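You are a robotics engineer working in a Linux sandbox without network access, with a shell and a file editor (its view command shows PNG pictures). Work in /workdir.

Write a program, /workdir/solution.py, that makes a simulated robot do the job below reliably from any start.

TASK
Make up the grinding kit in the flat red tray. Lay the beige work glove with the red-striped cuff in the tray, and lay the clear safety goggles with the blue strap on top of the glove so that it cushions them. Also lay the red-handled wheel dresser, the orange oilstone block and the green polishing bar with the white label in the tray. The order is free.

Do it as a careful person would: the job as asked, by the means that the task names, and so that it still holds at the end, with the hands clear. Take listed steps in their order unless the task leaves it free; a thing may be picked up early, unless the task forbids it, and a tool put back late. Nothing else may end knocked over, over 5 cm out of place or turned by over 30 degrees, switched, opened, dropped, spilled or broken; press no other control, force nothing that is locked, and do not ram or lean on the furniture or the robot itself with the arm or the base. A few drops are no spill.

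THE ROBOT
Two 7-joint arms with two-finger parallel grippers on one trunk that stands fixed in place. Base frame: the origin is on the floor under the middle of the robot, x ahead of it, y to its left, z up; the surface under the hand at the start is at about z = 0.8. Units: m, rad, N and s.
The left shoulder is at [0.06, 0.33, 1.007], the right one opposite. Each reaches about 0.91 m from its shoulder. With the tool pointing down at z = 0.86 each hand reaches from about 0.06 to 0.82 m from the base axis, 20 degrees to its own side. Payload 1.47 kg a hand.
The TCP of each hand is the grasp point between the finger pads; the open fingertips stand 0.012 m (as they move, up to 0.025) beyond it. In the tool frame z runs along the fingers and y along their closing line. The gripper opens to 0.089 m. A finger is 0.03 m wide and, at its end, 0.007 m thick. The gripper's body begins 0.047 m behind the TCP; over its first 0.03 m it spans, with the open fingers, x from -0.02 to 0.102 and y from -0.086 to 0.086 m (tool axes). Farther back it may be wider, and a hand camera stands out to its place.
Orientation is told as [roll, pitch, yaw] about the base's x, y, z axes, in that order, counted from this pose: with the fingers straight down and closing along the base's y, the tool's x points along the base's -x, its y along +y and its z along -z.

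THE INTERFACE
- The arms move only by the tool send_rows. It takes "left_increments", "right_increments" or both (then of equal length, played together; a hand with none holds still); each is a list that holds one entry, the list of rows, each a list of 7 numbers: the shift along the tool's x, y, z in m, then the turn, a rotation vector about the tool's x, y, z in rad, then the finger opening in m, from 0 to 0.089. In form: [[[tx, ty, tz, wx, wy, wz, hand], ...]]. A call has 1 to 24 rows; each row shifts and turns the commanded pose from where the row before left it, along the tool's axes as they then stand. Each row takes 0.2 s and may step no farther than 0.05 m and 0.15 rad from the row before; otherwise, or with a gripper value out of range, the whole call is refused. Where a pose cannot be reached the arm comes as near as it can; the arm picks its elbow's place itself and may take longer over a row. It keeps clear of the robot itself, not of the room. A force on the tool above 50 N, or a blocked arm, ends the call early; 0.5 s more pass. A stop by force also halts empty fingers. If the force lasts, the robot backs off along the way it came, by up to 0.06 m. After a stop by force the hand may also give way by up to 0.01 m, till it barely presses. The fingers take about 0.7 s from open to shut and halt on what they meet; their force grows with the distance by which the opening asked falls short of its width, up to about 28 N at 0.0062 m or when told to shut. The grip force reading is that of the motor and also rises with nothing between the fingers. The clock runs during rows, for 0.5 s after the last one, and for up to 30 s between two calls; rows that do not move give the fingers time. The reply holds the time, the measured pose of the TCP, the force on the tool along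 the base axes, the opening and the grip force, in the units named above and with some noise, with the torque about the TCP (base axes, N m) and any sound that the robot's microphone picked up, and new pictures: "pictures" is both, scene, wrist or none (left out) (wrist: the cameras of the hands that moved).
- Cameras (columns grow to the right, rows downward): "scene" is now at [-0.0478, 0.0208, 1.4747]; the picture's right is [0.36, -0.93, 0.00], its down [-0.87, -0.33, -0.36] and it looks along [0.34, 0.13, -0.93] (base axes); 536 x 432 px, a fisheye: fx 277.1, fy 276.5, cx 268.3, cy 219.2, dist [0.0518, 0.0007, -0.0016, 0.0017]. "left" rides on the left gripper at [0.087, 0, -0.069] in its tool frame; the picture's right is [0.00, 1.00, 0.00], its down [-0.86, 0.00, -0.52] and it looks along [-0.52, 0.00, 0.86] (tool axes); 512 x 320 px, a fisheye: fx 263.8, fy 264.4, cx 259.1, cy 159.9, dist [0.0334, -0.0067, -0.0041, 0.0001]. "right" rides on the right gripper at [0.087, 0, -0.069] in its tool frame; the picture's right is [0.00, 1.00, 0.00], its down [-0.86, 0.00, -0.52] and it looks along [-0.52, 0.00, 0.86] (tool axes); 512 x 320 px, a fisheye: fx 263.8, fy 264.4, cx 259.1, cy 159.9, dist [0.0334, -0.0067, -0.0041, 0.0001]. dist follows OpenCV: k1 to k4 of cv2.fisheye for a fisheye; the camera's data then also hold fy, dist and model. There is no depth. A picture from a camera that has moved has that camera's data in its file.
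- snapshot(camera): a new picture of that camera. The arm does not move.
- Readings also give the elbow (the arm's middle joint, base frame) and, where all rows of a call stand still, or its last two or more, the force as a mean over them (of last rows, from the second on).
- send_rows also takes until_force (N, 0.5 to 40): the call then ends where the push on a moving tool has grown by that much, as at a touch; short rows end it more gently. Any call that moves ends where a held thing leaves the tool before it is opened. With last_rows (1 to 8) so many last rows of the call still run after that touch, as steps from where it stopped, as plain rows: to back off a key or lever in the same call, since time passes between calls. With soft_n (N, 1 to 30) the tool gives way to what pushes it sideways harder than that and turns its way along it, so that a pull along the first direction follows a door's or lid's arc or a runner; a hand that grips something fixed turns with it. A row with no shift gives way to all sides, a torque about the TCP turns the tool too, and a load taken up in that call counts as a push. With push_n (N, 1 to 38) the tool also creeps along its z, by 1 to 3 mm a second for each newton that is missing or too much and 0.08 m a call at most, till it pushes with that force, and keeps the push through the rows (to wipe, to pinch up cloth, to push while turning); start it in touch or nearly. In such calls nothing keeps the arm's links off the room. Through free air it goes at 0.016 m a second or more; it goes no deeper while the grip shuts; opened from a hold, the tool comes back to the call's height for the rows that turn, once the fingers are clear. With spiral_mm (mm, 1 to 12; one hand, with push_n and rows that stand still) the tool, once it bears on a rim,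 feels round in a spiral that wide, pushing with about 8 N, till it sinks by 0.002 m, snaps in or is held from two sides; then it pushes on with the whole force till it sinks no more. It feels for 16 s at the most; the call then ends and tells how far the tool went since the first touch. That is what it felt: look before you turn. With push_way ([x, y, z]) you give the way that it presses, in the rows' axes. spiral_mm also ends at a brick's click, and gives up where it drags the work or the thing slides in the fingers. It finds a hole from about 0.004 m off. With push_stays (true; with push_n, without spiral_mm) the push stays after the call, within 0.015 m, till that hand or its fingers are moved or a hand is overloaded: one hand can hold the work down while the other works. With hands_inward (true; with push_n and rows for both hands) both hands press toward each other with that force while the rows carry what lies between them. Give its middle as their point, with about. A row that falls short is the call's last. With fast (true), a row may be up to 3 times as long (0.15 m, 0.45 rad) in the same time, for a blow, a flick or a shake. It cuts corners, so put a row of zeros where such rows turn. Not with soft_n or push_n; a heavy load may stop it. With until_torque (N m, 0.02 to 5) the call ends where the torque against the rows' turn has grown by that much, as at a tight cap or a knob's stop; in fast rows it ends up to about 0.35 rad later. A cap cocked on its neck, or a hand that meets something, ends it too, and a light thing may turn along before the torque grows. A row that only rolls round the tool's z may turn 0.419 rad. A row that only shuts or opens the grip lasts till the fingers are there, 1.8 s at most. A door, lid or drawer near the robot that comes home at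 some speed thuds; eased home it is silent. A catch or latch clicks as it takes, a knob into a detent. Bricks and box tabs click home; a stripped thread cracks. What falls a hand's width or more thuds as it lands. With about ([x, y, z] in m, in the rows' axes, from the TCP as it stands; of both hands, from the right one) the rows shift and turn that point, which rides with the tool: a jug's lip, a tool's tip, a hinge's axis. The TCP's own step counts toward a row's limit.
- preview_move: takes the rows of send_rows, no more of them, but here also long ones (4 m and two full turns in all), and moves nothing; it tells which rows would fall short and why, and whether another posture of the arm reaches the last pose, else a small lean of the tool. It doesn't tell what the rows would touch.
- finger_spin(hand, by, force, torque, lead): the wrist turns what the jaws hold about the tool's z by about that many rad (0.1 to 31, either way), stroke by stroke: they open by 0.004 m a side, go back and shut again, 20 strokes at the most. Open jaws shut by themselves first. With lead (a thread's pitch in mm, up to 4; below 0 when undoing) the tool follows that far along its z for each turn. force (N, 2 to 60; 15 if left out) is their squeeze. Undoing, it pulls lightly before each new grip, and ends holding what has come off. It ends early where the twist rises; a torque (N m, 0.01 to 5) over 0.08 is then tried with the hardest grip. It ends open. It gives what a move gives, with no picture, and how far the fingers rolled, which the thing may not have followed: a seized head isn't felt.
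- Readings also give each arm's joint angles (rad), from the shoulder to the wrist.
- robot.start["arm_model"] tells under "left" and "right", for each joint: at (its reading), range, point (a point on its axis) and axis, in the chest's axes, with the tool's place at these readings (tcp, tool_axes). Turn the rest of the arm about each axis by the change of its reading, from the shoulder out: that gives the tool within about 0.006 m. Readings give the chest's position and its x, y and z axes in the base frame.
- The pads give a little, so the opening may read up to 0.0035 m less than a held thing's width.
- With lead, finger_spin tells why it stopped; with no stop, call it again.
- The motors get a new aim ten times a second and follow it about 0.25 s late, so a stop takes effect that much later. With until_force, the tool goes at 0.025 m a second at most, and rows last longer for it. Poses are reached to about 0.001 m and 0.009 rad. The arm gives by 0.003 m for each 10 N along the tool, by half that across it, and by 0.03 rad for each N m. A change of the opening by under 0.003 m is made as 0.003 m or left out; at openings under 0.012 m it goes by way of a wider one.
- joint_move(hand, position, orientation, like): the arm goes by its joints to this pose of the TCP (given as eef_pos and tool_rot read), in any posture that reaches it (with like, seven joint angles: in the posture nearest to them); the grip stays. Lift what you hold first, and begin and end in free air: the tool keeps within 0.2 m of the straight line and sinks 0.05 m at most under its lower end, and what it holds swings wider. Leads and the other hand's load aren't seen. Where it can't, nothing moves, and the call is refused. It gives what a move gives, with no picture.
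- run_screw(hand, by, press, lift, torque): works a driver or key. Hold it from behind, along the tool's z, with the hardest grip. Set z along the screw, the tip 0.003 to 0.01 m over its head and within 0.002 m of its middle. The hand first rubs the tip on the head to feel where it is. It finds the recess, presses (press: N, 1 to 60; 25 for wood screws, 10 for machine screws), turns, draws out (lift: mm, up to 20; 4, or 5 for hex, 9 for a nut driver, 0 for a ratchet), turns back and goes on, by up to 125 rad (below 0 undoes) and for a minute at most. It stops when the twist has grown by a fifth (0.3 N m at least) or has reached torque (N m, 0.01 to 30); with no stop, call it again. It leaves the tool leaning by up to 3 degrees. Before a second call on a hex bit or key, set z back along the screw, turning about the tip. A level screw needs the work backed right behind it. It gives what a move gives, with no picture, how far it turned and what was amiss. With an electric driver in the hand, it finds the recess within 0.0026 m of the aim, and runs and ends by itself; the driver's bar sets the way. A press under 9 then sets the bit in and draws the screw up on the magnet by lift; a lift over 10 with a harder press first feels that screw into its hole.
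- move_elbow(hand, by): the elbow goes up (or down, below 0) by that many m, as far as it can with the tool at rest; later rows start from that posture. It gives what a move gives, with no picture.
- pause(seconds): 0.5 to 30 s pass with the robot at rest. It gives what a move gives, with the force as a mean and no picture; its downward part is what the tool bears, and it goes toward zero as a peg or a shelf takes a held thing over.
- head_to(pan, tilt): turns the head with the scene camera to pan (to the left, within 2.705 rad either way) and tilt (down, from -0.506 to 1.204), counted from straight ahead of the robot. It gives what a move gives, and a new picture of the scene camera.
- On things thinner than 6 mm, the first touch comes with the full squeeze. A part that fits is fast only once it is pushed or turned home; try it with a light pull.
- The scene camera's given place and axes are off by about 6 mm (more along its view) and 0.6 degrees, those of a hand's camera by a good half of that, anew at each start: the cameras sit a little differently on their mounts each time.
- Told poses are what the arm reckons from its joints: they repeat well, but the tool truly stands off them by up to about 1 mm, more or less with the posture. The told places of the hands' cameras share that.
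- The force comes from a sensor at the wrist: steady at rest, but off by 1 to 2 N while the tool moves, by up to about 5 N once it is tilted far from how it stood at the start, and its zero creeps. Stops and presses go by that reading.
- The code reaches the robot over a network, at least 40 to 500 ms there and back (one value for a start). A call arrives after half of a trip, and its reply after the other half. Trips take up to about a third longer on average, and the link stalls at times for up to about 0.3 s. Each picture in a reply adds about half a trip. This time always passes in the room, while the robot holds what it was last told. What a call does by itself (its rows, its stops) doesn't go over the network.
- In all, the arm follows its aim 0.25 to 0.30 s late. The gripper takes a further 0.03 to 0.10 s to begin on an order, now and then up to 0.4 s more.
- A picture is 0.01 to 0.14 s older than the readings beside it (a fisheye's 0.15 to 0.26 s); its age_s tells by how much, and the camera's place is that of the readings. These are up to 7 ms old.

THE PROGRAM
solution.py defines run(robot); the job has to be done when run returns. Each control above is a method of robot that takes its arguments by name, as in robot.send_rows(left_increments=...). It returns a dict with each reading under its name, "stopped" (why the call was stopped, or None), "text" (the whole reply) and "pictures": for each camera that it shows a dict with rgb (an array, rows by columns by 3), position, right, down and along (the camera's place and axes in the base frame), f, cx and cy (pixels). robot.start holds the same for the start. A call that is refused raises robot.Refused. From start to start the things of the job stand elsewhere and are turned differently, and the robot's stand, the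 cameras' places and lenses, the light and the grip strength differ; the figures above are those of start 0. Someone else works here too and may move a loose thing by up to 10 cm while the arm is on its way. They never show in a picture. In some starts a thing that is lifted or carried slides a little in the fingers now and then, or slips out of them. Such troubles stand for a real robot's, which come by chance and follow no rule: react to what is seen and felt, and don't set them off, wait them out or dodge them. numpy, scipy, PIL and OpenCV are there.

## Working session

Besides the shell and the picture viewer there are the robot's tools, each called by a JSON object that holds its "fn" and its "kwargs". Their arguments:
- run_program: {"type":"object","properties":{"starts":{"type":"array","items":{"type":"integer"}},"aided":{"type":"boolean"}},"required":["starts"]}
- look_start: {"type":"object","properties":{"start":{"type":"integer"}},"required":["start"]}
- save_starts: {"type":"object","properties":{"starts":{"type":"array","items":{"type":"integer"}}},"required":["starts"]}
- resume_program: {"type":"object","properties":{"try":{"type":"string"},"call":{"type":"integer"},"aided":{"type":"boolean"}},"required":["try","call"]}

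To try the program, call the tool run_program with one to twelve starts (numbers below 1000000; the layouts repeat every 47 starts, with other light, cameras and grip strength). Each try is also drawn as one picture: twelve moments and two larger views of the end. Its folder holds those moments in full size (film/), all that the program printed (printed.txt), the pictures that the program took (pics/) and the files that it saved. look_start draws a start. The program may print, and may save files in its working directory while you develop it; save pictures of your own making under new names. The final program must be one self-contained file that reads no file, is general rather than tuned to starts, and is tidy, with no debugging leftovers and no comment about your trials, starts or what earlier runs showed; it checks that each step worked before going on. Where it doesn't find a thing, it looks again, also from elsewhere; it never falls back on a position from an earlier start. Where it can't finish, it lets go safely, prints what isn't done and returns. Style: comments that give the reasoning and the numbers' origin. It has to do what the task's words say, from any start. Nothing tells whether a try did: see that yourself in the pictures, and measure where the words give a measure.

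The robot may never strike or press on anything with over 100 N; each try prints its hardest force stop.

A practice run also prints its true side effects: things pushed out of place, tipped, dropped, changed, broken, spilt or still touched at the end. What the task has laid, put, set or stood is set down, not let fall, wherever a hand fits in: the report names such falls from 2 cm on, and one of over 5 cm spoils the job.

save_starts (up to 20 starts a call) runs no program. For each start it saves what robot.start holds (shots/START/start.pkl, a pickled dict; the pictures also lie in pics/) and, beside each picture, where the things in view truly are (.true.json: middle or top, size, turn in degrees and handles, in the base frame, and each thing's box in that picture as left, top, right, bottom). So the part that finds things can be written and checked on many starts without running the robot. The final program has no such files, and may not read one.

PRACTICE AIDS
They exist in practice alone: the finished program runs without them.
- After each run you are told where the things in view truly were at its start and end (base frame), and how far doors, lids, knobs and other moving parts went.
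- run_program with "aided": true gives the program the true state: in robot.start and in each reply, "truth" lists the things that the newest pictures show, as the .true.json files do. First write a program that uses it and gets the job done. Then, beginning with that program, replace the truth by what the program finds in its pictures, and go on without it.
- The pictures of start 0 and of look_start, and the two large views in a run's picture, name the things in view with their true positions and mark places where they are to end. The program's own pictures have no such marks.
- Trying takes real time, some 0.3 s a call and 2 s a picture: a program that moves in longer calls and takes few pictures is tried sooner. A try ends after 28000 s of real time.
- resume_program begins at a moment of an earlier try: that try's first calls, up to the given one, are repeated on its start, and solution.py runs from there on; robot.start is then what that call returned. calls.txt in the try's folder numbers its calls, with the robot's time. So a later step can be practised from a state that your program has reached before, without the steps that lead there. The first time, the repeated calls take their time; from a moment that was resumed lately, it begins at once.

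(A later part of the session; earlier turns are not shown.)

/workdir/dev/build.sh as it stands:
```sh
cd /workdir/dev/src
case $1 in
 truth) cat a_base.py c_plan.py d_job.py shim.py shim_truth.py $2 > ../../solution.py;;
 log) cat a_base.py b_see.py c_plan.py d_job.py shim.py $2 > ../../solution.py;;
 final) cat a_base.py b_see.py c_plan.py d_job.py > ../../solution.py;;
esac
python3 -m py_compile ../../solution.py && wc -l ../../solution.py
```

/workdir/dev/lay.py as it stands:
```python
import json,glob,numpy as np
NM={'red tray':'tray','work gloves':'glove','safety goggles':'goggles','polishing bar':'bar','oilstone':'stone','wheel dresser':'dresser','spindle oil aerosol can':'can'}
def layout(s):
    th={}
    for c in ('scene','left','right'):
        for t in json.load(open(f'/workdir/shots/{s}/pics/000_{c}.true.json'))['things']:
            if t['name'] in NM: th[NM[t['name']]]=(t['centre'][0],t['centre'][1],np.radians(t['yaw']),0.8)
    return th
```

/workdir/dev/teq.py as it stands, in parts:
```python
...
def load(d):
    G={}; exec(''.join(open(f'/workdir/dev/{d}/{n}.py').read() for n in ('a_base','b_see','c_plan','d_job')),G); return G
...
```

{"fn": "run_program", "kwargs": {"starts": [32,33,34,35,36,37,38,39,40,41,42,43]}}

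```text
start 32: the program ran to its end; ended at 306 s after 141 calls; force stops 0; side effects: none; picture: runs/055_start32/film.png
truly, at the start (base frame, m): work gloves middle [0.511, 0.295, 0.813], turned -7.0 degrees; tray top [0.691, -0.096, 0.802], turned 2.0 degrees; safety goggles middle [0.489, 0.541, 0.837], turned -39.0 degrees; wheel dresser middle [0.373, -0.251, 0.812], turned 103.0 degrees; oilstone middle [0.809, -0.343, 0.81], turned 57.0 degrees; polishing bar middle [0.797, 0.415, 0.815], turned -16.0 degrees; red tray middle [0.691, -0.096, 0.812], turned 2.0 degrees
truly, at the end (base frame, m): work gloves middle [0.733, -0.055, 0.816], turned 180.0 degrees; tray top [0.691, -0.096, 0.802], turned 2.0 degrees; safety goggles middle [0.744, -0.052, 0.866], turned -74.0 degrees; wheel dresser middle [0.583, -0.181, 0.815], turned -177.0 degrees; oilstone middle [0.74, -0.181, 0.813], turned 3.0 degrees; polishing bar middle [0.542, -0.065, 0.818], turned -88.0 degrees
The kit is made up.

start 33: the program ran to its end; ended at 370 s after 175 calls; force stops 0; side effects: none; picture: runs/055_start33/film.png
truly, at the start (base frame, m): work gloves middle [0.457, 0.371, 0.813], turned -57.0 degrees; tray top [0.761, -0.1, 0.802], turned -88.0 degrees; safety goggles middle [0.687, 0.522, 0.837], turned 95.0 degrees; wheel dresser middle [0.479, -0.229, 0.812], turned 27.0 degrees; oilstone middle [0.777, -0.403, 0.81], turned 142.0 degrees; polishing bar middle [0.804, 0.326, 0.815], turned 141.0 degrees; red tray middle [0.761, -0.1, 0.812], turned -88.0 degrees
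truly, at the end (base frame, m): work gloves middle [0.802, -0.052, 0.816], turned 90.0 degrees; tray top [0.76, -0.107, 0.802], turned -89.0 degrees; safety goggles middle [0.811, -0.028, 0.866], turned -31.0 degrees; wheel dresser middle [0.67, -0.189, 0.815], turned 91.0 degrees; oilstone middle [0.8, -0.241, 0.813], turned -173.0 degrees; polishing bar middle [0.67, -0.029, 0.818], turned 90.0 degrees
Setback: the bar slipped out of the fingers
Setback: the stone slipped out of the fingers
The kit is made up.

start 34: the program ran to its end; ended at 304 s after 144 calls; force stops 0; side effects: none; picture: runs/055_start34/film.png
truly, at the start (base frame, m): work gloves middle [0.308, 0.165, 0.813], turned -121.0 degrees; tray top [0.397, -0.176, 0.802], turned -2.0 degrees; safety goggles middle [0.655, 0.566, 0.837], turned 177.0 degrees; wheel dresser middle [0.46, -0.58, 0.812], turned -172.0 degrees; oilstone middle [0.614, -0.452, 0.81], turned -10.0 degrees; polishing bar middle [0.522, 0.191, 0.815], turned 160.0 degrees; red tray middle [0.397, -0.176, 0.812], turned -2.0 degrees
truly, at the end (base frame, m): work gloves middle [0.357, -0.121, 0.816], turned -2.0 degrees; tray top [0.397, -0.176, 0.802], turned -2.0 degrees; safety goggles middle [0.35, -0.127, 0.866], turned 87.0 degrees; wheel dresser middle [0.354, -0.264, 0.815], turned 178.0 degrees; oilstone middle [0.511, -0.272, 0.813], turned -2.0 degrees; polishing bar middle [0.54, -0.122, 0.818], turned 89.0 degrees; spindle oil aerosol can middle [0.5, 0.636, 0.92], turned 60.0 degrees
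The kit is made up.

start 35: the program ran to its end; ended at 340 s after 167 calls; force stops 0; side effects: none; picture: runs/055_start35/film.png
truly, at the start (base frame, m): work gloves middle [0.471, 0.341, 0.813], turned -12.0 degrees; tray top [0.558, -0.02, 0.802], turned 3.0 degrees; safety goggles middle [0.537, 0.572, 0.837], turned -90.0 degrees; wheel dresser middle [0.571, -0.316, 0.812], turned 115.0 degrees; oilstone middle [0.846, -0.371, 0.81], turned 173.0 degrees; polishing bar middle [0.78, 0.28, 0.815], turned 109.0 degrees; red tray middle [0.558, -0.02, 0.812], turned 3.0 degrees
truly, at the end (base frame, m): work gloves middle [0.51, 0.035, 0.816], turned 2.0 degrees; tray top [0.558, -0.02, 0.802], turned 3.0 degrees; safety goggles middle [0.505, 0.027, 0.866], turned -88.0 degrees; wheel dresser middle [0.466, -0.104, 0.815], turned -177.0 degrees; oilstone middle [0.684, -0.107, 0.813], turned -177.0 degrees; polishing bar middle [0.701, 0.039, 0.818], turned 92.0 degrees
Setback: the goggles slipped out of the fingers
The kit is made up.

start 36: the program ran to its end; ended at 929 s after 407 calls; force stops 0; side effects: none; picture: runs/055_start36/film.png
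truly, at the start (base frame, m): work gloves middle [0.513, 0.274, 0.813], turned -92.0 degrees; tray top [0.667, -0.134, 0.802], turned 170.0 degrees; safety goggles middle [0.715, 0.325, 0.837], turned -63.0 degrees; wheel dresser middle [0.726, -0.442, 0.812], turned 92.0 degrees; oilstone middle [0.636, -0.442, 0.81], turned -53.0 degrees; polishing bar middle [0.916, 0.32, 0.815], turned -83.0 degrees; red tray middle [0.667, -0.134, 0.812], turned 170.0 degrees
truly, at the end (base frame, m): work gloves middle [0.642, -0.12, 0.816], turned 155.0 degrees; tray top [0.667, -0.134, 0.802], turned 170.0 degrees; safety goggles middle [0.646, -0.113, 0.866], turned -115.0 degrees; wheel dresser middle [0.803, -0.048, 0.815], turned 171.0 degrees; oilstone middle [0.807, -0.235, 0.813], turned -101.0 degrees; polishing bar middle [0.522, -0.213, 0.818], turned -18.0 degrees
Setback: there is no way to grip or to slide the bar
Setback: the stone slipped out of the fingers
Setback: the goggles slipped out of the fingers
The kit is made up.

start 37: the program ran to its end; ended at 287 s after 143 calls; force stops 0; side effects: none; picture: runs/055_start37/film.png
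truly, at the start (base frame, m): work gloves middle [0.418, 0.303, 0.813], turned 90.0 degrees; tray top [0.704, -0.066, 0.802], turned -90.0 degrees; safety goggles middle [0.803, 0.463, 0.837], turned 172.0 degrees; wheel dresser middle [0.464, -0.21, 0.812], turned 144.0 degrees; oilstone middle [0.776, -0.368, 0.81], turned 179.0 degrees; polishing bar middle [0.714, 0.298, 0.815], turned 20.0 degrees; red tray middle [0.704, -0.066, 0.812], turned -90.0 degrees
truly, at the end (base frame, m): work gloves middle [0.747, -0.01, 0.816], turned 89.0 degrees; tray top [0.704, -0.066, 0.802], turned -90.0 degrees; safety goggles middle [0.759, -0.016, 0.866], turned -177.0 degrees; wheel dresser middle [0.623, -0.165, 0.815], turned 90.0 degrees; oilstone middle [0.75, -0.212, 0.813], turned 180.0 degrees; polishing bar middle [0.614, 0.006, 0.818], turned -90.0 degrees
The kit is made up.

start 38: the program ran to its end; ended at 396 s after 166 calls; force stops 0; side effects: none; picture: runs/055_start38/film.png
truly, at the start (base frame, m): work gloves middle [0.433, 0.259, 0.813], turned 21.0 degrees; tray top [0.642, -0.2, 0.802], turned -88.0 degrees; safety goggles middle [0.715, 0.442, 0.837], turned -173.0 degrees; wheel dresser middle [0.349, -0.432, 0.812], turned 24.0 degrees; oilstone middle [0.751, -0.492, 0.81], turned 157.0 degrees; polishing bar middle [0.708, 0.208, 0.815], turned -126.0 degrees; red tray middle [0.642, -0.2, 0.812], turned -88.0 degrees
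truly, at the end (base frame, m): work gloves middle [0.682, -0.143, 0.816], turned 91.0 degrees; tray top [0.642, -0.2, 0.802], turned -88.0 degrees; safety goggles middle [0.693, -0.155, 0.866], turned 171.0 degrees; wheel dresser middle [0.554, -0.236, 0.815], turned 91.0 degrees; oilstone middle [0.675, -0.344, 0.813], turned -178.0 degrees; polishing bar middle [0.552, -0.084, 0.818], turned -89.0 degrees
Setback: the bar slipped out of the fingers
The kit is made up.

start 39: the program ran to its end; ended at 358 s after 161 calls; force stops 0; side effects: none; picture: runs/055_start39/film.png
truly, at the start (base frame, m): work gloves middle [0.459, 0.313, 0.813], turned 3.0 degrees; tray top [0.696, -0.007, 0.802], turned 95.0 degrees; safety goggles middle [0.554, 0.576, 0.837], turned 136.0 degrees; wheel dresser middle [0.425, -0.167, 0.812], turned -13.0 degrees; oilstone middle [0.607, -0.353, 0.81], turned -9.0 degrees; polishing bar middle [0.807, 0.288, 0.815], turned -49.0 degrees; red tray middle [0.696, -0.007, 0.812], turned 95.0 degrees
truly, at the end (base frame, m): work gloves middle [0.743, 0.043, 0.816], turned 89.0 degrees; tray top [0.704, -0.009, 0.802], turned 94.0 degrees; safety goggles middle [0.756, 0.034, 0.866], turned -177.0 degrees; wheel dresser middle [0.672, -0.156, 0.815], turned 4.0 degrees; oilstone middle [0.615, -0.028, 0.813], turned 94.0 degrees; polishing bar middle [0.613, 0.11, 0.818], turned -87.0 degrees
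Setback: the glove slipped out of the fingers
The kit is made up.

start 40: the program ran to its end; ended at 342 s after 147 calls; force stops 0; side effects: none; picture: runs/055_start40/film.png
truly, at the start (base frame, m): work gloves middle [0.506, 0.341, 0.813], turned 84.0 degrees; tray top [0.644, -0.1, 0.802], turned -88.0 degrees; safety goggles middle [0.718, 0.438, 0.837], turned 110.0 degrees; wheel dresser middle [0.555, -0.398, 0.812], turned -148.0 degrees; oilstone middle [0.756, -0.407, 0.81], turned 155.0 degrees; polishing bar middle [0.796, 0.251, 0.815], turned -115.0 degrees; red tray middle [0.644, -0.1, 0.812], turned -88.0 degrees
truly, at the end (base frame, m): work gloves middle [0.688, -0.046, 0.816], turned 90.0 degrees; tray top [0.644, -0.1, 0.802], turned -88.0 degrees; safety goggles middle [0.698, -0.053, 0.866], turned -173.0 degrees; wheel dresser middle [0.557, -0.143, 0.815], turned -88.0 degrees; oilstone middle [0.659, -0.245, 0.813], turned -178.0 degrees; polishing bar middle [0.562, 0.018, 0.818], turned -88.0 degrees
The kit is made up.

start 41: the program ran to its end; ended at 496 s after 256 calls; force stops 0; side effects: none; picture: runs/055_start41/film.png
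truly, at the start (base frame, m): work gloves middle [0.54, 0.287, 0.813], turned 11.0 degrees; tray top [0.654, -0.05, 0.802], turned -88.0 degrees; safety goggles middle [0.686, 0.538, 0.837], turned 153.0 degrees; wheel dresser middle [0.67, -0.33, 0.812], turned 157.0 degrees; oilstone middle [0.898, -0.209, 0.81], turned -68.0 degrees; polishing bar middle [0.848, 0.305, 0.815], turned 56.0 degrees; red tray middle [0.654, -0.05, 0.812], turned -88.0 degrees
truly, at the end (base frame, m): work gloves middle [0.661, -0.016, 0.816], turned 79.0 degrees; tray top [0.654, -0.05, 0.802], turned -88.0 degrees; safety goggles middle [0.669, -0.023, 0.866], turned 172.0 degrees; wheel dresser middle [0.552, 0.051, 0.815], turned -88.0 degrees; oilstone middle [0.733, -0.206, 0.813], turned -3.0 degrees; polishing bar middle [0.596, -0.211, 0.818], turned 2.0 degrees
Setback: the fingers did not close on the stone
Setback: the fingers did not close on the stone
The kit is made up.

start 42: the program ran to its end; ended at 296 s after 148 calls; force stops 0; side effects: none; picture: runs/055_start42/film.png
truly, at the start (base frame, m): work gloves middle [0.53, 0.314, 0.813], turned -1.0 degrees; tray top [0.622, -0.116, 0.802], turned 176.0 degrees; safety goggles middle [0.708, 0.538, 0.837], turned 40.0 degrees; wheel dresser middle [0.501, -0.432, 0.812], turned -33.0 degrees; oilstone middle [0.722, -0.478, 0.81], turned 170.0 degrees; polishing bar middle [0.812, 0.336, 0.815], turned 12.0 degrees; spindle oil aerosol can middle [0.65, 0.71, 0.92], turned 60.0 degrees; red tray middle [0.622, -0.116, 0.812], turned 176.0 degrees
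truly, at the end (base frame, m): work gloves middle [0.663, -0.079, 0.816], turned 173.0 degrees; tray top [0.622, -0.116, 0.802], turned 176.0 degrees; safety goggles middle [0.67, -0.078, 0.866], turned -97.0 degrees; wheel dresser middle [0.668, -0.209, 0.815], turned -4.0 degrees; oilstone middle [0.496, -0.2, 0.813], turned 176.0 degrees; polishing bar middle [0.484, -0.044, 0.818], turned -95.0 degrees
The kit is made up.

start 43: the program ran to its end; ended at 752 s after 329 calls; force stops 0; side effects: none; picture: runs/055_start43/film.png
truly, at the start (base frame, m): work gloves middle [0.461, 0.376, 0.813], turned -164.0 degrees; tray top [0.742, -0.1, 0.802], turned -88.0 degrees; safety goggles middle [0.778, 0.538, 0.837], turned 113.0 degrees; wheel dresser middle [0.459, -0.203, 0.812], turned 144.0 degrees; oilstone middle [0.847, -0.407, 0.81], turned 122.0 degrees; polishing bar middle [0.827, 0.304, 0.815], turned -178.0 degrees; red tray middle [0.742, -0.1, 0.812], turned -88.0 degrees
truly, at the end (base frame, m): work gloves middle [0.784, -0.14, 0.816], turned 92.0 degrees; tray top [0.742, -0.1, 0.802], turned -88.0 degrees; safety goggles middle [0.793, -0.147, 0.866], turned 0.0 degrees; wheel dresser middle [0.65, -0.057, 0.815], turned 92.0 degrees; oilstone middle [0.658, -0.225, 0.813], turned 91.0 degrees; polishing bar middle [0.771, 0.046, 0.818], turned -178.0 degrees
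The kit is made up.
```

View /workdir/runs/055_start36/film.png

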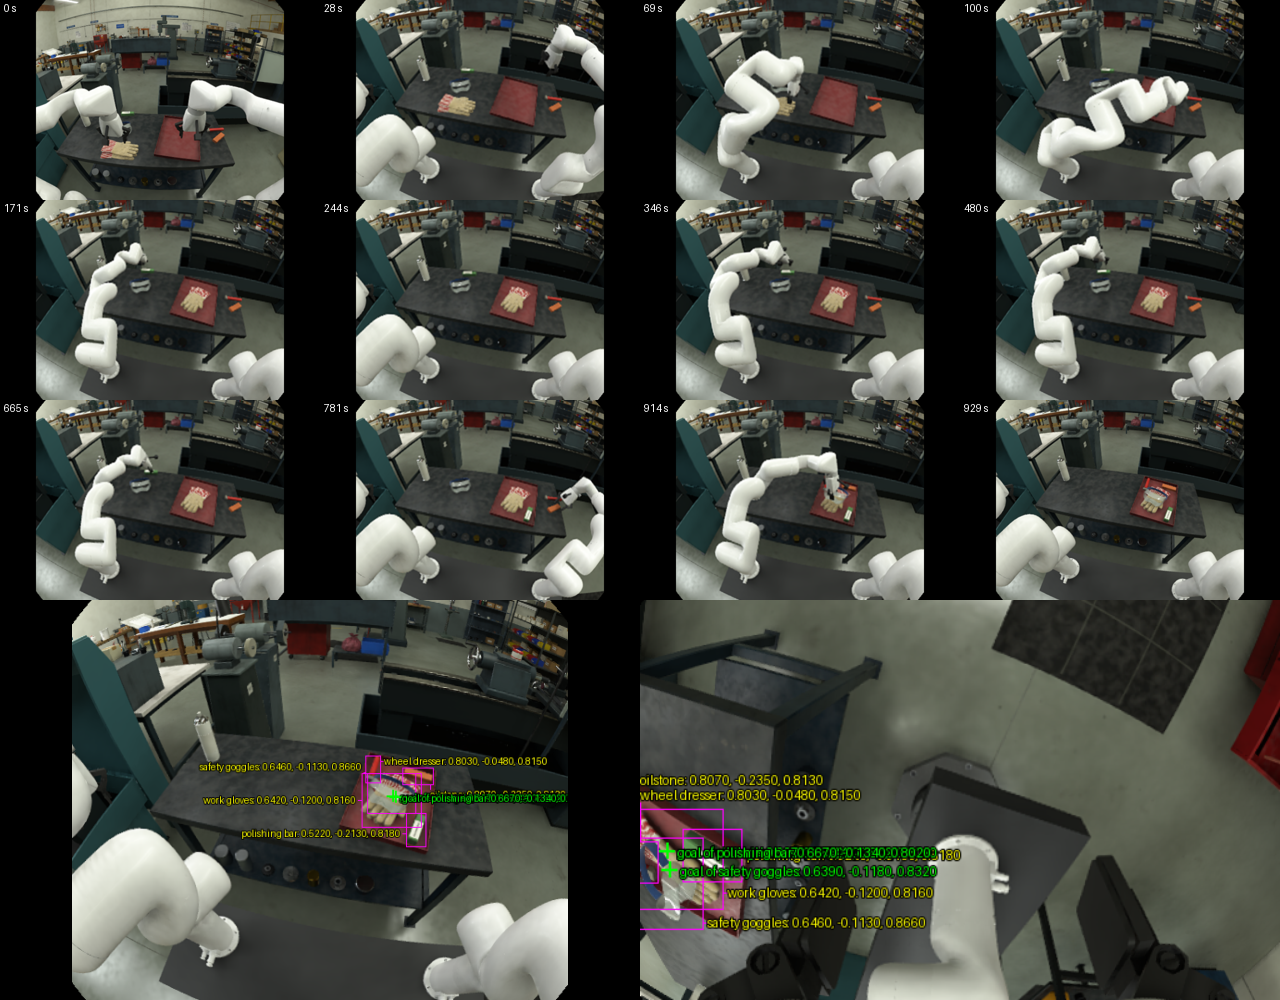

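```bash
cd /workdir && cp solution.py dev/final_v5.py && ls runs/055_start36 runs/055_start36/film | head -40; ls runs/055_start36/pics | wc -l
```

```text
runs/055_start36:
calls.txt
film
film.png
pics
printed.txt
solution.py

runs/055_start36/film:
00_0s.png
01_28s.png
02_69s.png
03_100s.png
04_171s.png
05_244s.png
06_346s.png
07_480s.png
08_665s.png
09_781s.png
10_914s.png
11_929s.png
148
```

```bash
cd /workdir && bash dev/build.sh log && cat dev/ev.sh
```

```text
1774 ../../solution.py
# ev.sh run : events and truth at each picture, compact
python3 - "$@" <<'P'
import sys,re,glob
name=sys.argv[2] if len(sys.argv)>2 else 'glove'
lo,hi=(int(sys.argv[3]),int(sys.argv[4])) if len(sys.argv)>4 else (0,9999)
n=0;last=None
for l in open(glob.glob('/workdir/runs/'+sys.argv[1]+'/log.txt')[0]):
    m=re.match(r' *(\d+) +([\d.]+) ',l)
    if m: n=int(m.group(1))
    if not lo<=n<=hi: continue
    if 'PICTURE' in l:
        t=' '.join(re.findall(r'(?:%s|tray)\([^)]*\)'%name,l))
        if t!=last: print(n,l.split()[3],t)
        last=t
    elif re.match(r'(DROP|Setback|Not|The)',l) or re.match(r' +(FREE|ARRANGE|PLAN|SEEN) (%s|from)'%name,l): print(n,re.sub(r' +',' ',l.rstrip())[:170])
P
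```

{"fn": "run_program", "kwargs": {"starts": [36,41,43], "aided": true}}

```text
start 36: the program ran to its end; ended at 594 s after 261 calls; force stops 0; side effects: none; picture: runs/056_start36/film.png
truly, at the start (base frame, m): work gloves middle [0.513, 0.274, 0.813], turned -92.0 degrees; tray top [0.667, -0.134, 0.802], turned 170.0 degrees; safety goggles middle [0.715, 0.325, 0.837], turned -63.0 degrees; wheel dresser middle [0.726, -0.442, 0.812], turned 92.0 degrees; oilstone middle [0.636, -0.442, 0.81], turned -53.0 degrees; polishing bar middle [0.916, 0.32, 0.815], turned -83.0 degrees; red tray middle [0.667, -0.134, 0.812], turned 170.0 degrees
truly, at the end (base frame, m): work gloves middle [0.64, -0.117, 0.816], turned 154.0 degrees; tray top [0.667, -0.134, 0.802], turned 170.0 degrees; safety goggles middle [0.642, -0.113, 0.866], turned -115.0 degrees; wheel dresser middle [0.803, -0.047, 0.815], turned 171.0 degrees; oilstone middle [0.797, -0.227, 0.813], turned -98.0 degrees; polishing bar middle [0.527, -0.212, 0.818], turned -16.0 degrees
Setback: there is no way to grip or to slide the bar
The kit is made up.

start 41: the program ran to its end; ended at 346 s after 175 calls; force stops 0; side effects: none; picture: runs/056_start41/film.png
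truly, at the start (base frame, m): work gloves middle [0.54, 0.287, 0.813], turned 11.0 degrees; tray top [0.654, -0.05, 0.802], turned -88.0 degrees; safety goggles middle [0.686, 0.538, 0.837], turned 153.0 degrees; wheel dresser middle [0.67, -0.33, 0.812], turned 157.0 degrees; oilstone middle [0.898, -0.209, 0.81], turned -68.0 degrees; polishing bar middle [0.848, 0.305, 0.815], turned 56.0 degrees; red tray middle [0.654, -0.05, 0.812], turned -88.0 degrees
truly, at the end (base frame, m): work gloves middle [0.66, -0.017, 0.816], turned 78.0 degrees; tray top [0.654, -0.05, 0.802], turned -88.0 degrees; safety goggles middle [0.667, -0.025, 0.866], turned 171.0 degrees; wheel dresser middle [0.551, 0.053, 0.815], turned -88.0 degrees; oilstone middle [0.726, -0.206, 0.813], turned -6.0 degrees; polishing bar middle [0.596, -0.21, 0.818], turned 1.0 degrees
The kit is made up.

start 43: the program ran to its end; ended at 757 s after 327 calls; force stops 0; side effects: none; picture: runs/056_start43/film.png
truly, at the start (base frame, m): work gloves middle [0.461, 0.376, 0.813], turned -164.0 degrees; tray top [0.742, -0.1, 0.802], turned -88.0 degrees; safety goggles middle [0.778, 0.538, 0.837], turned 113.0 degrees; wheel dresser middle [0.459, -0.203, 0.812], turned 144.0 degrees; oilstone middle [0.847, -0.407, 0.81], turned 122.0 degrees; polishing bar middle [0.827, 0.304, 0.815], turned -178.0 degrees; red tray middle [0.742, -0.1, 0.812], turned -88.0 degrees
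truly, at the end (base frame, m): work gloves middle [0.784, -0.138, 0.816], turned 91.0 degrees; tray top [0.742, -0.1, 0.802], turned -88.0 degrees; safety goggles middle [0.796, -0.145, 0.866], turned -173.0 degrees; wheel dresser middle [0.659, -0.056, 0.815], turned 92.0 degrees; oilstone middle [0.658, -0.224, 0.813], turned 91.0 degrees; polishing bar middle [0.772, 0.045, 0.818], turned -178.0 degrees
The kit is made up.
```

```bash
cd /workdir && bash dev/ev.sh 056_start36 bar | cut -c1-175; echo ------; bash dev/ev.sh 056_start41 stone | cut -c1-175
```

```text
5 scene tray(0.667 -0.134 170 z0.800-0.825 t0) bar(0.916 0.320 -83 z0.800-0.830 t0)
5  SEEN bar 0.919 0.325 94 z0.800 shown 1.00 match 1.00 doubt 22 moved -1
26  SEEN bar 0.914 0.318 97 z0.800 shown 1.00 match 1.02 doubt 12 moved 10
29  SEEN bar 0.915 0.325 95 z0.800 shown 1.00 match 1.02 doubt 11 moved 8
48  ARRANGE from [ 0.028 -0.018] -15 None (2.6s)
48  PLAN bar NONE [0.915 0.325 1.666 0.8 ]
52  PLAN bar NONE [0.917 0.322 1.679 0.8 ]
55  FREE bar [0.917 0.322 1.68 0.8 ] None (7.1s)
55 Setback: there is no way to grip or to slide the bar
62  PLAN bar NONE [0.917 0.322 1.68 0.8 ]
67  PLAN bar NONE [0.915 0.322 1.696 0.8 ]
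70  FREE bar [0.915 0.321 1.695 0.8 ] ('left', np.float64(24.6), array([0.9 , 0.319, 1.695, 0.8 ]), array([0.04, 0.01, 0.06])) (1.7s)
81 right tray(0.667 -0.134 170 z0.800-0.825 t0) bar(0.914 0.320 -84 z0.800-0.830 t0)
81  PLAN bar NONE [0.9 0.319 1.695 0.8 ]
86  SEEN bar 0.913 0.321 97 z0.800 shown 1.00 match 1.02 doubt 4 moved 13
86  PLAN bar NONE [0.913 0.321 1.692 0.8 ]
89  FREE bar [0.913 0.321 1.693 0.8 ] ('left', np.float64(24.3), array([0.905, 0.334, 1.693, 0.8 ]), array([0.02, 0.01, 0.06])) (1.4s)
100 right tray(0.667 -0.134 170 z0.800-0.825 t0) bar(0.909 0.331 -83 z0.800-0.830 t0)
100  PLAN bar NONE [0.905 0.334 1.693 0.8 ]
105  PLAN bar NONE [0.908 0.332 1.696 0.8 ]
108  FREE bar [0.908 0.332 1.696 0.8 ] ('left', np.float64(23.6), array([0.893, 0.336, 1.696, 0.8 ]), array([0. , 0.01, 0.06])) (1.5s)
119 right tray(0.667 -0.134 170 z0.800-0.825 t0) bar(0.897 0.334 -80 z0.800-0.830 t0)
119  PLAN bar NONE [0.893 0.336 1.696 0.8 ]
124  SEEN bar 0.896 0.335 101 z0.800 shown 1.00 match 1.02 doubt 4 moved 7
124  PLAN bar NONE [0.896 0.335 1.764 0.8 ]
127  FREE bar [0.896 0.335 1.762 0.8 ] ('left', np.float64(22.9), array([0.888, 0.348, 1.762, 0.8 ]), array([0. , 0.01, 0.06])) (1.7s)
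138 right tray(0.667 -0.134 170 z0.800-0.825 t0) bar(0.890 0.345 -80 z0.800-0.830 t0)
138  PLAN bar NONE [0.888 0.348 1.762 0.8 ]
143  PLAN bar NONE [0.889 0.346 1.76 0.8 ]
146  FREE bar [0.889 0.346 1.76 0.8 ] ('left', np.float64(22.4), array([0.876, 0.354, 1.76 , 0.8 ]), array([0. , 0.002, 0.06 ])) (1.6s)
157 right tray(0.667 -0.134 170 z0.800-0.825 t0) bar(0.880 0.354 -78 z0.800-0.830 t0)
157  PLAN bar NONE [0.876 0.354 1.76 0.8 ]
162  PLAN bar NONE [0.879 0.355 1.778 0.8 ]
165  FREE bar [0.879 0.355 1.78 0.8 ] ('left', np.float64(12.6), array([0.882, 0.37 , 1.78 , 0.8 ]), array([0. , 0.002, 0.06 ])) (1.7s)
176 right tray(0.667 -0.134 170 z0.800-0.825 t0) bar(0.885 0.368 -78 z0.800-0.830 t0)
176  PLAN bar [0.882 0.37 1.78 0.8 ] left cost 10.6 open 0.063 pick [ 0.6 -0.34 3.34] hold [ 0.6 -0.17 3.14] at [0.014 0.004 0.037] spot [0.132 0.099 0. ] target 0.518 -0.209
181  PLAN bar [0.884 0.369 1.784 0.8 ] left cost 10.3 open 0.063 pick [ 0.6 -0.34 3.34] hold [ 0.6 -0.17 3.14] at [0.014 0.004 0.037] spot [0.132 0.099 0. ] target 0.518 -0.2
198 left tray(0.667 -0.134 170 z0.800-0.825 t0) bar(0.527 -0.212 -16 z0.803-0.833 t0)
198  SEEN bar 0.527 -0.212 165 z0.802 shown 0.98 match 1.00 doubt 7 moved 15
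261 The kit is made up.
------
5 scene tray(0.654 -0.050 -88 z0.800-0.825 t0) stone(0.898 -0.209 -68 z0.800-0.820 t0)
5  SEEN stone 0.905 -0.205 114 z0.800 shown 1.00 match 1.00 doubt 21 moved -1
15  SEEN stone 0.896 -0.211 111 z0.800 shown 1.00 match 1.02 doubt 11 moved 13
26  SEEN stone 0.899 -0.218 110 z0.800 shown 1.00 match 1.02 doubt 10 moved 10
49  ARRANGE from [ 0.032 -0.013] -13 None (2.2s)
68  SEEN stone 0.897 -0.215 110 z0.800 shown 0.54 match 1.02 doubt 8 moved 7
68  PLAN stone NONE [ 0.897 -0.215 1.921 0.8 ]
73  PLAN stone NONE [ 0.897 -0.211 1.942 0.8 ]
76  FREE stone [ 0.897 -0.212 1.943 0.8 ] ('right', np.float64(23.5), array([ 0.897, -0.227, 1.943, 0.8 ]), array([0.001, 0.01 , 0.05 ])) (1.7s)
83 right tray(0.654 -0.050 -88 z0.800-0.825 t0) stone(0.899 -0.219 -69 z0.800-0.820 t0)
83  SEEN stone 0.896 -0.221 110 z0.800 shown 0.30 match 1.02 doubt 8 moved 7
83  PLAN stone NONE [ 0.896 -0.221 1.916 0.8 ]
86  PLAN stone NONE [ 0.898 -0.22 1.943 0.8 ]
89  FREE stone [ 0.898 -0.22 1.944 0.8 ] ('right', np.float64(23.5), array([ 0.893, -0.206, 1.944, 0.8 ]), array([0.001, 0.01 , 0.05 ])) (1.6s)
96 right tray(0.654 -0.050 -88 z0.800-0.825 t0) stone(0.896 -0.208 -68 z0.800-0.820 t0)
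96  PLAN stone NONE [ 0.893 -0.21 1.922 0.8 ]
99  PLAN stone NONE [ 0.895 -0.21 1.945 0.8 ]
102  FREE stone [ 0.895 -0.21 1.946 0.8 ] ('right', np.float64(23.8), array([ 0.881, -0.215, 1.946, 0.8 ]), array([0.001, 0.01 , 0.05 ])) (1.2s)
109 right tray(0.654 -0.050 -88 z0.800-0.825 t0) stone(0.884 -0.211 -63 z0.800-0.820 t0)
109  SEEN stone 0.882 -0.212 117 z0.800 shown 0.50 match 1.02 doubt 7 moved 9
109  PLAN stone [ 0.882 -0.212 2.048 0.8 ] right cost 8.6 open 0.089 pick [ 0.6 -0.18 3.54] hold [ 0.6 -0.09 3.14] at [0.016 0.002 0.034] spot [0.132 0.099 3.142] target 0.55
112  PLAN stone [ 0.883 -0.212 2.047 0.8 ] right cost 8.9 open 0.089 pick [ 0.6 -0.18 3.54] hold [ 0.6 -0.09 3.14] at [0.016 0.002 0.034] spot [-0.156 -0.063 1.571] target 0.
126 right tray(0.654 -0.050 -88 z0.800-0.825 t0) stone(0.726 -0.206 -6 z0.803-0.823 t0)
126  SEEN stone 0.724 -0.207 -186 z0.802 shown 1.00 match 1.02 doubt 5 moved 12
175 The kit is made up.
```

```bash
cd /workdir && grep -E "^ +(FREE|PLAN|ARRANGE)|^Setback" runs/056_start43/log.txt | sed -E 's/ +/ /g; s/np.float64//; s/array//g' | cut -c1-150
```

```text
 PLAN glove [ 0.468 0.373 -2.869 0.8 ] left cost 1.2 open 0.089 pick [-0. -0.26 2.99] hold [-0. -0.44 3.19] at [0.119 0.036 0.035] spot [0.025 0.02 0.
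 PLAN glove [ 0.467 0.373 -2.861 0.8 ] left cost 1.2 open 0.089 pick [-0. -0.26 2.99] hold [-0. -0.44 3.19] at [0.119 0.036 0.035] spot [0.025 0.02 0.
 ARRANGE from [0.024 0.022] -4 ('right', (2.3), ([ 0.795, -0.152, 1.599])) (2.2s)
 ARRANGE from [-0.047 -0.049] -0 None (2.2s)
 PLAN bar [0.829 0.305 0.042 0.8 ] left cost 0.7 open 0.065 pick [0.45 0. 0. ] hold [0.45 0. 0. ] at [-0.008 0. 0.033] spot [ 0.144 -0.036 4.712] targ
 PLAN bar [0.828 0.304 0.037 0.8 ] left cost 0.7 open 0.065 pick [0.45 0. 0. ] hold [0.45 0. 0. ] at [-0.008 0. 0.033] spot [ 0.144 -0.036 4.712] targ
 PLAN stone [ 0.845 -0.405 2.125 0.8 ] right cost 2.0 open 0.070 pick [ 0.6 -0.09 3.14] hold [ 0.6 -0.04 3.14] at [0.015 0.001 0.033] spot [-0.12 0.09
 PLAN stone [ 0.846 -0.407 2.116 0.8 ] right cost 2.1 open 0.070 pick [ 0.6 -0.09 3.14] hold [ 0.6 -0.04 3.14] at [0.015 0.001 0.033] spot [-0.12 0.09
 PLAN dresser [ 0.461 -0.201 2.507 0.8 ] right cost 0.0 open 0.053 pick [0. 0. 3.14] hold [0. 0. 3.14] at [0.012 0. 0.029] spot [0.036 0.09 0. ] targe
 PLAN dresser [ 0.46 -0.204 2.51 0.8 ] right cost 0.0 open 0.053 pick [0. 0. 3.14] hold [0. 0. 3.14] at [0.012 0. 0.029] spot [0.048 0.081 0. ] target
 PLAN goggles NONE [0.778 0.539 1.972 0.8 ]
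 PLAN goggles NONE [0.78 0.537 1.965 0.8 ]
 FREE goggles [0.78 0.537 1.964 0.8 ] ('left', (3.3), ([0.688, 0.499, 1.964, 0.8 ]), ([-0. , 0.041, 0.029])) (0.2s)
 PLAN goggles NONE [0.708 0.511 1.947 0.8 ]
 PLAN goggles NONE [0.709 0.508 1.943 0.8 ]
 FREE goggles [0.709 0.508 1.938 0.8 ] ('left', (2.4), ([0.643, 0.483, 1.938, 0.8 ]), ([-0. , 0.041, 0.029])) (0.2s)
 PLAN goggles NONE [0.662 0.494 1.94 0.8 ]
 PLAN goggles NONE [0.663 0.491 1.929 0.8 ]
 FREE goggles [0.663 0.49 1.929 0.8 ] ('left', (2.5), ([0.634, 0.427, 1.929, 0.8 ]), ([-0. , 0.041, 0.029])) (0.2s)
 PLAN goggles NONE [0.638 0.468 2. 0.8 ]
 PLAN goggles NONE [0.638 0.463 1.981 0.8 ]
 FREE goggles [0.638 0.463 1.98 0.8 ] ('left', (2.5), ([0.574, 0.435, 1.98 , 0.8 ]), ([0. , 0.048, 0.026])) (0.3s)
 PLAN goggles NONE [0.583 0.444 1.956 0.8 ]
 PLAN goggles NONE [0.58 0.443 1.948 0.8 ]
 FREE goggles [0.58 0.443 1.95 0.8 ] ('left', (2.6), ([0.53 , 0.395, 1.95 , 0.8 ]), ([0. , 0.048, 0.026])) (0.2s)
 PLAN goggles NONE [0.534 0.413 2.024 0.8 ]
 PLAN goggles NONE [0.532 0.414 2.041 0.8 ]
 FREE goggles [0.531 0.414 2.038 0.8 ] ('left', (2.0), ([0.51 , 0.347, 2.038, 0.8 ]), ([0. , 0.048, 0.026])) (0.1s)
 PLAN goggles NONE [0.502 0.376 2.194 0.8 ]
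 PLAN goggles NONE [0.5 0.376 2.204 0.8 ]
 FREE goggles [0.499 0.377 2.205 0.8 ] ('left', (1.7), ([0.489, 0.307, 2.205, 0.8 ]), ([0. , 0.048, 0.026])) (0.1s)
 PLAN goggles NONE [0.48 0.333 2.262 0.8 ]
 PLAN goggles NONE [0.475 0.335 2.358 0.8 ]
 FREE goggles [0.474 0.335 2.357 0.8 ] ('left', (2.0), ([0.474, 0.265, 2.357, 0.8 ]), ([0. , 0.048, 0.026])) (0.1s)
 PLAN goggles NONE [0.462 0.287 2.372 0.8 ]
 PLAN goggles NONE [0.456 0.289 2.517 0.8 ]
 FREE goggles [0.455 0.289 2.521 0.8 ] ('left', (2.0), ([0.467, 0.22 , 2.521, 0.8 ]), ([0. , 0.048, 0.026])) (0.1s)
 PLAN goggles [0.45 0.239 2.458 0.8 ] right cost 4.9 open 0.076 pick [0.3 0.3 0. ] hold [0.3 0.15 0. ] at [ 0. -0.055 0.06 ] spot [ 0. -0. 4.712] targ
 PLAN goggles [0.445 0.242 2.576 0.8 ] right cost 5.1 open 0.076 pick [ 0.45 -0.3 3.14] hold [ 0.45 -0.15 3.14] at [-0. -0.055 0.061] spot [-0. 0. 1.5
```

```bash
cd /workdir && ls dev shots | head -120 | tr '\n' ' '; echo; wc -l dev/mock*.py; cat dev/mock.py | head -120
```

```text
dev: base.py build.sh cam.py col.py data.py e1.py e2.py e3.py e4.py e5.py e6.py e7.py e8.py e9.py ed.py ends.py ev.py ev.sh final_v5.py g.sh g1.py g2.py gview.py last.sh lay.py lg.sh list.py mock.py mont.py pr.sh pv.py src src_v1 src_v2 src_v3 src_v4 src_v5 sv.py t10.py t11.py t12.py t13.py t14.py t15.py t16.py t17.py t18.py t19.py t2.py t20.py t21.py t22.py t23.py t24.py t25.py t3.py t4.py t5.py t6.py t7.py t8.py t9.py t_plan.py teq.py traymove.py v x1.py x10.py x11.py x12.py x13.py x14.py x15.py x16.py x17.py x18.py x19.py x2.py x20.py x21.py x22.py x23.py x3.py x4.py x5.py x6.py x7.py x8.py x9.py xs.py xsec.py  shots: 0 1 10 11 12 13 14 15 16 17 18 19 2 3 4 5 6 7 8 9 
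56 dev/mock.py
import sys,time,io,contextlib; sys.path.insert(0,'dev')
from lay import *
G={'MOCK':True}
exec(''.join(open(f'dev/src/{n}.py').read() for n in ('a_base','c_plan','d_job','shim','shim_truth')),G)
globals().update({k:v for k,v in G.items() if not k.startswith('__')})
INV={v:k for k,v in NM.items()}
class Mock:
    class Refused(Exception): pass
    def __init__(s,lay):
        s.P={k:Place(*v) for k,v in lay.items()}; s.t=0; s.held={}
        s.pose={'left':(np.array([.45,.3,1.05]),ZERO_TURN),'right':(np.array([.4,-.1,1.05]),ZERO_TURN)}; s.w={h:.089 for h in HANDS}; s.start=s.rep(); s.worst=0
    def rep(s,pic=None,stopped=None):
        r={'clock':s.t,'stopped':stopped,'text':'','pictures':{pic:{}} if pic else {}}
        for h in HANDS:
            r.update({h+'_eef_pos':s.pose[h][0].round(4).tolist(),h+'_tool_rot':Rotation.from_matrix(s.pose[h][1]@ZERO_TURN).as_euler('xyz').tolist(),h+'_width':s.w[h],h+'_force':[0,0,0],h+'_joint angles':list(map(float,posture(h,s.pose[h])[1:]))})
        if pic: r['truth']=[dict(name=INV[k],centre=[p.x,p.y,p.z],yaw=np.degrees(p.yaw),tilt=0,foot_top_z=[p.z,p.z]) for k,p in s.P.items()]
        return r
    def snapshot(s,camera): s.t+=.4; return s.rep(camera)
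    def pause(s,seconds): s.t+=seconds; return s.rep()
    def head_to(s,**k): s.t+=2; return s.rep('scene')
    def joint_move(s,hand,position,orientation,like):
        s.pose[hand]=np.array(position),Rotation.from_euler('xyz',orientation).as_matrix()@ZERO_TURN; s.t+=3; return s.rep()
    def send_rows(s,until_force=None,push_n=None,push_way=None,**k):
        (key,(rows,)),=[(a,b) for a,b in k.items() if 'incr' in a]; h=key.split('_')[0]; assert 1<=len(rows)<=24; s.t+=.8
        for r in rows:
            r=np.array(r); assert np.linalg.norm(r[:3])<=.05 and np.linalg.norm(r[3:6])<=.15 and 0<=r[6]<=.089,r
            p,R=s.pose[h]; s.pose[h]=p+R@r[:3],R@Rotation.from_rotvec(r[3:6]).as_matrix(); s.t+=max(.2,np.linalg.norm(r[:3])/.025 if until_force else 0)
            _,reach,bend,tw=posture(h,s.pose[h])
            if reach>.648 or abs(tw)>2.9 or bend<-.2 or reach<.17: print('    BAD posture',reach,bend,tw)
            if r[6]==0 and h not in s.held and len(rows)==1 and s.pose[h][0][2]<.9 and s.w[h]>.03:
                s.held[h]=s.job.name; s.w[h]=HOLD[s.job.name].width
            elif r[6]>0 and h in s.held:
                n=s.held.pop(h); s.P[n]=place_on(s.P['glove' if n=='goggles' else 'tray'],s.job.last.spot); s.w[h]=r[6]
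            elif h not in s.held: s.w[h]=r[6]
        return s.rep()
class J(Job):
    name=None; folding=None
    def approach(self,name):
        self.name=name; self.last=Job.approach(self,name); return self.last
    def slide_glove(self,plan):
        Job.slide_glove(self,plan); self.robot.P['glove']=self.places['glove']
def go(lay):
    m=Mock(lay); j=J(m); m.job=j; G['_n'][0]=0; j.work()
    for h in HANDS: j.park(h)
    return [n for n in ORDER if not j.in_place(n)],m.t,G['_n'][0]
if __name__=='__main__':
    for s in map(int,sys.argv[2:]):
        lay=layout(s); lay.setdefault('can',(0.65,0.80,0,0.8)); t=time.time()
        b=io.StringIO()
        with contextlib.redirect_stdout(b): r=go(lay)
        L=b.getvalue().split('\n')
        if sys.argv[1]=='v': print('\n'.join(l[:200] for l in L))
        print('==',s,r,'cpu %.0f'%(time.time()-t))
        if sys.argv[1]!='v':
            for i,l in enumerate(L):
                if 'PLAN glove' in l or 'ARRANGE' in l or 'ROUTE' in l or ('BAD' in l and 'BAD' not in L[i+1]) or 'NONE' in l or l[:1].isalpha(): print(l[:150],'|',L[i+1][:60])
```

{"fn": "save_starts", "kwargs": {"starts": [20,21,22,23,24,25,26,27,28,29,30,31]}}

```text
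shots/20: start.pkl, pics/000_scene.true.json, pics/000_right.true.json, pics/000_left.true.json
shots/21: start.pkl, pics/000_scene.true.json, pics/000_right.true.json, pics/000_left.true.json
shots/22: start.pkl, pics/000_scene.true.json, pics/000_right.true.json, pics/000_left.true.json
shots/23: start.pkl, pics/000_scene.true.json, pics/000_right.true.json, pics/000_left.true.json
shots/24: start.pkl, pics/000_scene.true.json, pics/000_right.true.json, pics/000_left.true.json
shots/25: start.pkl, pics/000_scene.true.json, pics/000_right.true.json, pics/000_left.true.json
shots/26: start.pkl, pics/000_scene.true.json, pics/000_right.true.json, pics/000_left.true.json
shots/27: start.pkl, pics/000_scene.true.json, pics/000_right.true.json, pics/000_left.true.json
shots/28: start.pkl, pics/000_scene.true.json, pics/000_right.true.json, pics/000_left.true.json
shots/29: start.pkl, pics/000_scene.true.json, pics/000_right.true.json, pics/000_left.true.json
shots/30: start.pkl, pics/000_scene.true.json, pics/000_right.true.json, pics/000_left.true.json
shots/31: start.pkl, pics/000_scene.true.json, pics/000_right.true.json, pics/000_left.true.json
```

{"fn": "save_starts", "kwargs": {"starts": [32,33,34,35,36,37,38,39,40,41,42,43]}}

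```text
shots/32: start.pkl, pics/000_scene.true.json, pics/000_right.true.json, pics/000_left.true.json
shots/33: start.pkl, pics/000_scene.true.json, pics/000_right.true.json, pics/000_left.true.json
shots/34: start.pkl, pics/000_scene.true.json, pics/000_right.true.json, pics/000_left.true.json
shots/35: start.pkl, pics/000_scene.true.json, pics/000_right.true.json, pics/000_left.true.json
shots/36: start.pkl, pics/000_scene.true.json, pics/000_right.true.json, pics/000_left.true.json
shots/37: start.pkl, pics/000_scene.true.json, pics/000_right.true.json, pics/000_left.true.json
shots/38: start.pkl, pics/000_scene.true.json, pics/000_right.true.json, pics/000_left.true.json
shots/39: start.pkl, pics/000_scene.true.json, pics/000_right.true.json, pics/000_left.true.json
shots/40: start.pkl, pics/000_scene.true.json, pics/000_right.true.json, pics/000_left.true.json
shots/41: start.pkl, pics/000_scene.true.json, pics/000_right.true.json, pics/000_left.true.json
shots/42: start.pkl, pics/000_scene.true.json, pics/000_right.true.json, pics/000_left.true.json
shots/43: start.pkl, pics/000_scene.true.json, pics/000_right.true.json, pics/000_left.true.json
```

```bash
cd /workdir && cat dev/lay.py dev/ed.py; grep -nE "slide<free|press_along<slide" runs/056_start36/log.txt | cut -c1-200 | head -16
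```

```text
import json,glob,numpy as np
NM={'red tray':'tray','work gloves':'glove','safety goggles':'goggles','polishing bar':'bar','oilstone':'stone','wheel dresser':'dresser','spindle oil aerosol can':'can'}
def layout(s):
    th={}
    for c in ('scene','left','right'):
        for t in json.load(open(f'/workdir/shots/{s}/pics/000_{c}.true.json'))['things']:
            if t['name'] in NM: th[NM[t['name']]]=(t['centre'][0],t['centre'][1],np.radians(t['yaw']),0.8)
    return th
class Ed:
    def __init__(s,n): s.p=f'/workdir/dev/src/{n}.py'; s.s=open(s.p).read()
    def rep(s,a,b):
        assert s.s.count(a)==1,(a,s.s.count(a)); s.s=s.s.replace(a,b); return s
    def cut(s,a,b,new):
        i=s.s.index(a); j=s.s.index(b,i); s.s=s.s[:i]+new+s.s[j:]; return s
    def __enter__(s): return s
    def __exit__(s,t,*a):
        if t is None: open(s.p,'w').write(s.s)
97: 72  179.6 l lower<slide<free             n11 u3.0 p [0.8998, 0.3594, 0.859] r [0.0, 0.6, -3.02] F [0.0, 0.0, 1.1] w 0.0144 q [-0.2, 1.2, 0.5, 0.7, -0.7, 0.7, 0.4] STOP stopped in row 11 (left hand
98: 73  182.0 l press_along<slide<free       n9  p6 p [0.8864, 0.3577, 0.8593] r [0.0, 0.61, -3.02] F [-0.8, -0.7, 6.5] w 0.0144 q [-0.2, 1.1, 0.4, 0.9, -0.7, 0.6, 0.4] 
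117: 91  222.8 l lower<slide<free             n11 u3.0 p [0.9005, 0.3406, 0.8588] r [-0.0, 0.6, -3.02] F [0.1, -0.4, 0.8] w 0.0152 q [-0.2, 1.2, 0.4, 0.7, -0.7, 0.7, 0.4] STOP stopped in row 11 (left 
118: 92  225.2 l press_along<slide<free       n9  p6 p [0.8938, 0.351, 0.8588] r [0.0, 0.61, -3.02] F [1.2, -2.1, 5.0] w 0.0148 q [-0.2, 1.2, 0.4, 0.8, -0.7, 0.6, 0.4] 
136:110  266.1 l lower<slide<free             n10 u3.0 p [0.8981, 0.3315, 0.8589] r [0.0, 0.6, -3.02] F [0.5, -0.1, 1.0] w 0.0152 q [-0.2, 1.2, 0.4, 0.7, -0.7, 0.7, 0.4] STOP stopped in row 10 (left h
137:111  268.5 l press_along<slide<free       n9  p6 p [0.8846, 0.334, 0.8587] r [0.0, 0.62, -3.01] F [2.3, -0.5, 5.3] w 0.0152 q [-0.2, 1.1, 0.4, 1.0, -0.7, 0.6, 0.5] 
156:129  312.6 l lower<slide<free             n10 u3.0 p [0.8873, 0.3336, 0.859] r [0.0, 0.6, -2.95] F [0.3, -0.5, 1.2] w 0.0148 q [-0.2, 1.1, 0.4, 0.9, -0.7, 0.6, 0.5] STOP stopped in row 10 (left ha
157:130  315.1 l press_along<slide<free       n9  p6 p [0.8791, 0.3443, 0.8588] r [0.0, 0.61, -2.95] F [1.3, -2.3, 5.6] w 0.0148 q [-0.2, 1.1, 0.4, 1.0, -0.7, 0.6, 0.6] 
175:148  359.3 l lower<slide<free             n10 u3.0 p [0.8868, 0.3448, 0.8588] r [0.0, 0.6, -2.95] F [0.2, -0.1, 1.3] w 0.0148 q [-0.2, 1.1, 0.4, 0.9, -0.7, 0.6, 0.5] STOP stopped in row 10 (left h
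176:149  361.8 l press_along<slide<free       n9  p6 p [0.875, 0.3534, 0.859] r [0.0, 0.61, -2.94] F [2.5, -0.9, 5.2] w 0.0144 q [-0.2, 1.1, 0.4, 1.0, -0.7, 0.6, 0.6] 
194:167  404.5 l lower<slide<free             n10 u3.0 p [0.8766, 0.3556, 0.8588] r [0.0, 0.6, -2.93] F [0.1, -0.3, 0.9] w 0.0144 q [-0.2, 1.1, 0.3, 1.0, -0.7, 0.6, 0.6] STOP stopped in row 10 (left h
195:168  406.9 l press_along<slide<free       n9  p6 p [0.8813, 0.3705, 0.859] r [-0.0, 0.6, -2.93] F [0.6, 0.2, 5.2] w 0.0144 q [-0.2, 1.1, 0.4, 0.9, -0.7, 0.6, 0.5] 
```

```bash
cd /workdir && python3 - <<'E'
import sys; sys.path.insert(0,'dev')
from lay import *
import json,re,glob
for s in range(44):
    l=layout(s); m=[k for k in ('tray','glove','goggles','bar','stone','dresser') if k not in l]
    if m: print(s,m,[t['name'] for t in json.load(open(f'/workdir/shots/{s}/pics/000_scene.true.json'))['things']], glob.glob(f'runs/*_start{s}')[-2:])
E
```

```text
24 ['tray'] ['work gloves', 'tray', 'safety goggles', 'wheel dresser', 'oilstone', 'polishing bar'] ['runs/041_start24']
```

```bash
cd /workdir && python3 - <<'E'
s=open('dev/lay.py').read()
s=s.replace("    return th","            elif t['name']=='tray': th.setdefault('tray',(t['top'][0],t['top'][1],np.radians(t['yaw']),0.8))\n    return th")
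open('dev/lay.py','w').write(s)
s=open('dev/psim.py').read()
s=s.replace("('a_base','c_plan')","('a_base','b_see','c_plan')")
open('dev/psim.py','w').write(s)
E
python3 dev/psim.py 0 1
```

```text
(26, 0) None {'glove': 1}   {}
(36, 0) None {'bar': 10, 'dresser': 12} BAD ['dresser'] {'bar': 10.2}
(41, 0) None {'stone': 3, 'dresser': 12} BAD ['dresser'] {'stone': 9.1}
(43, 0) None {'goggles': 7}   {}
bad 2 slides 45 of 44 111s
```

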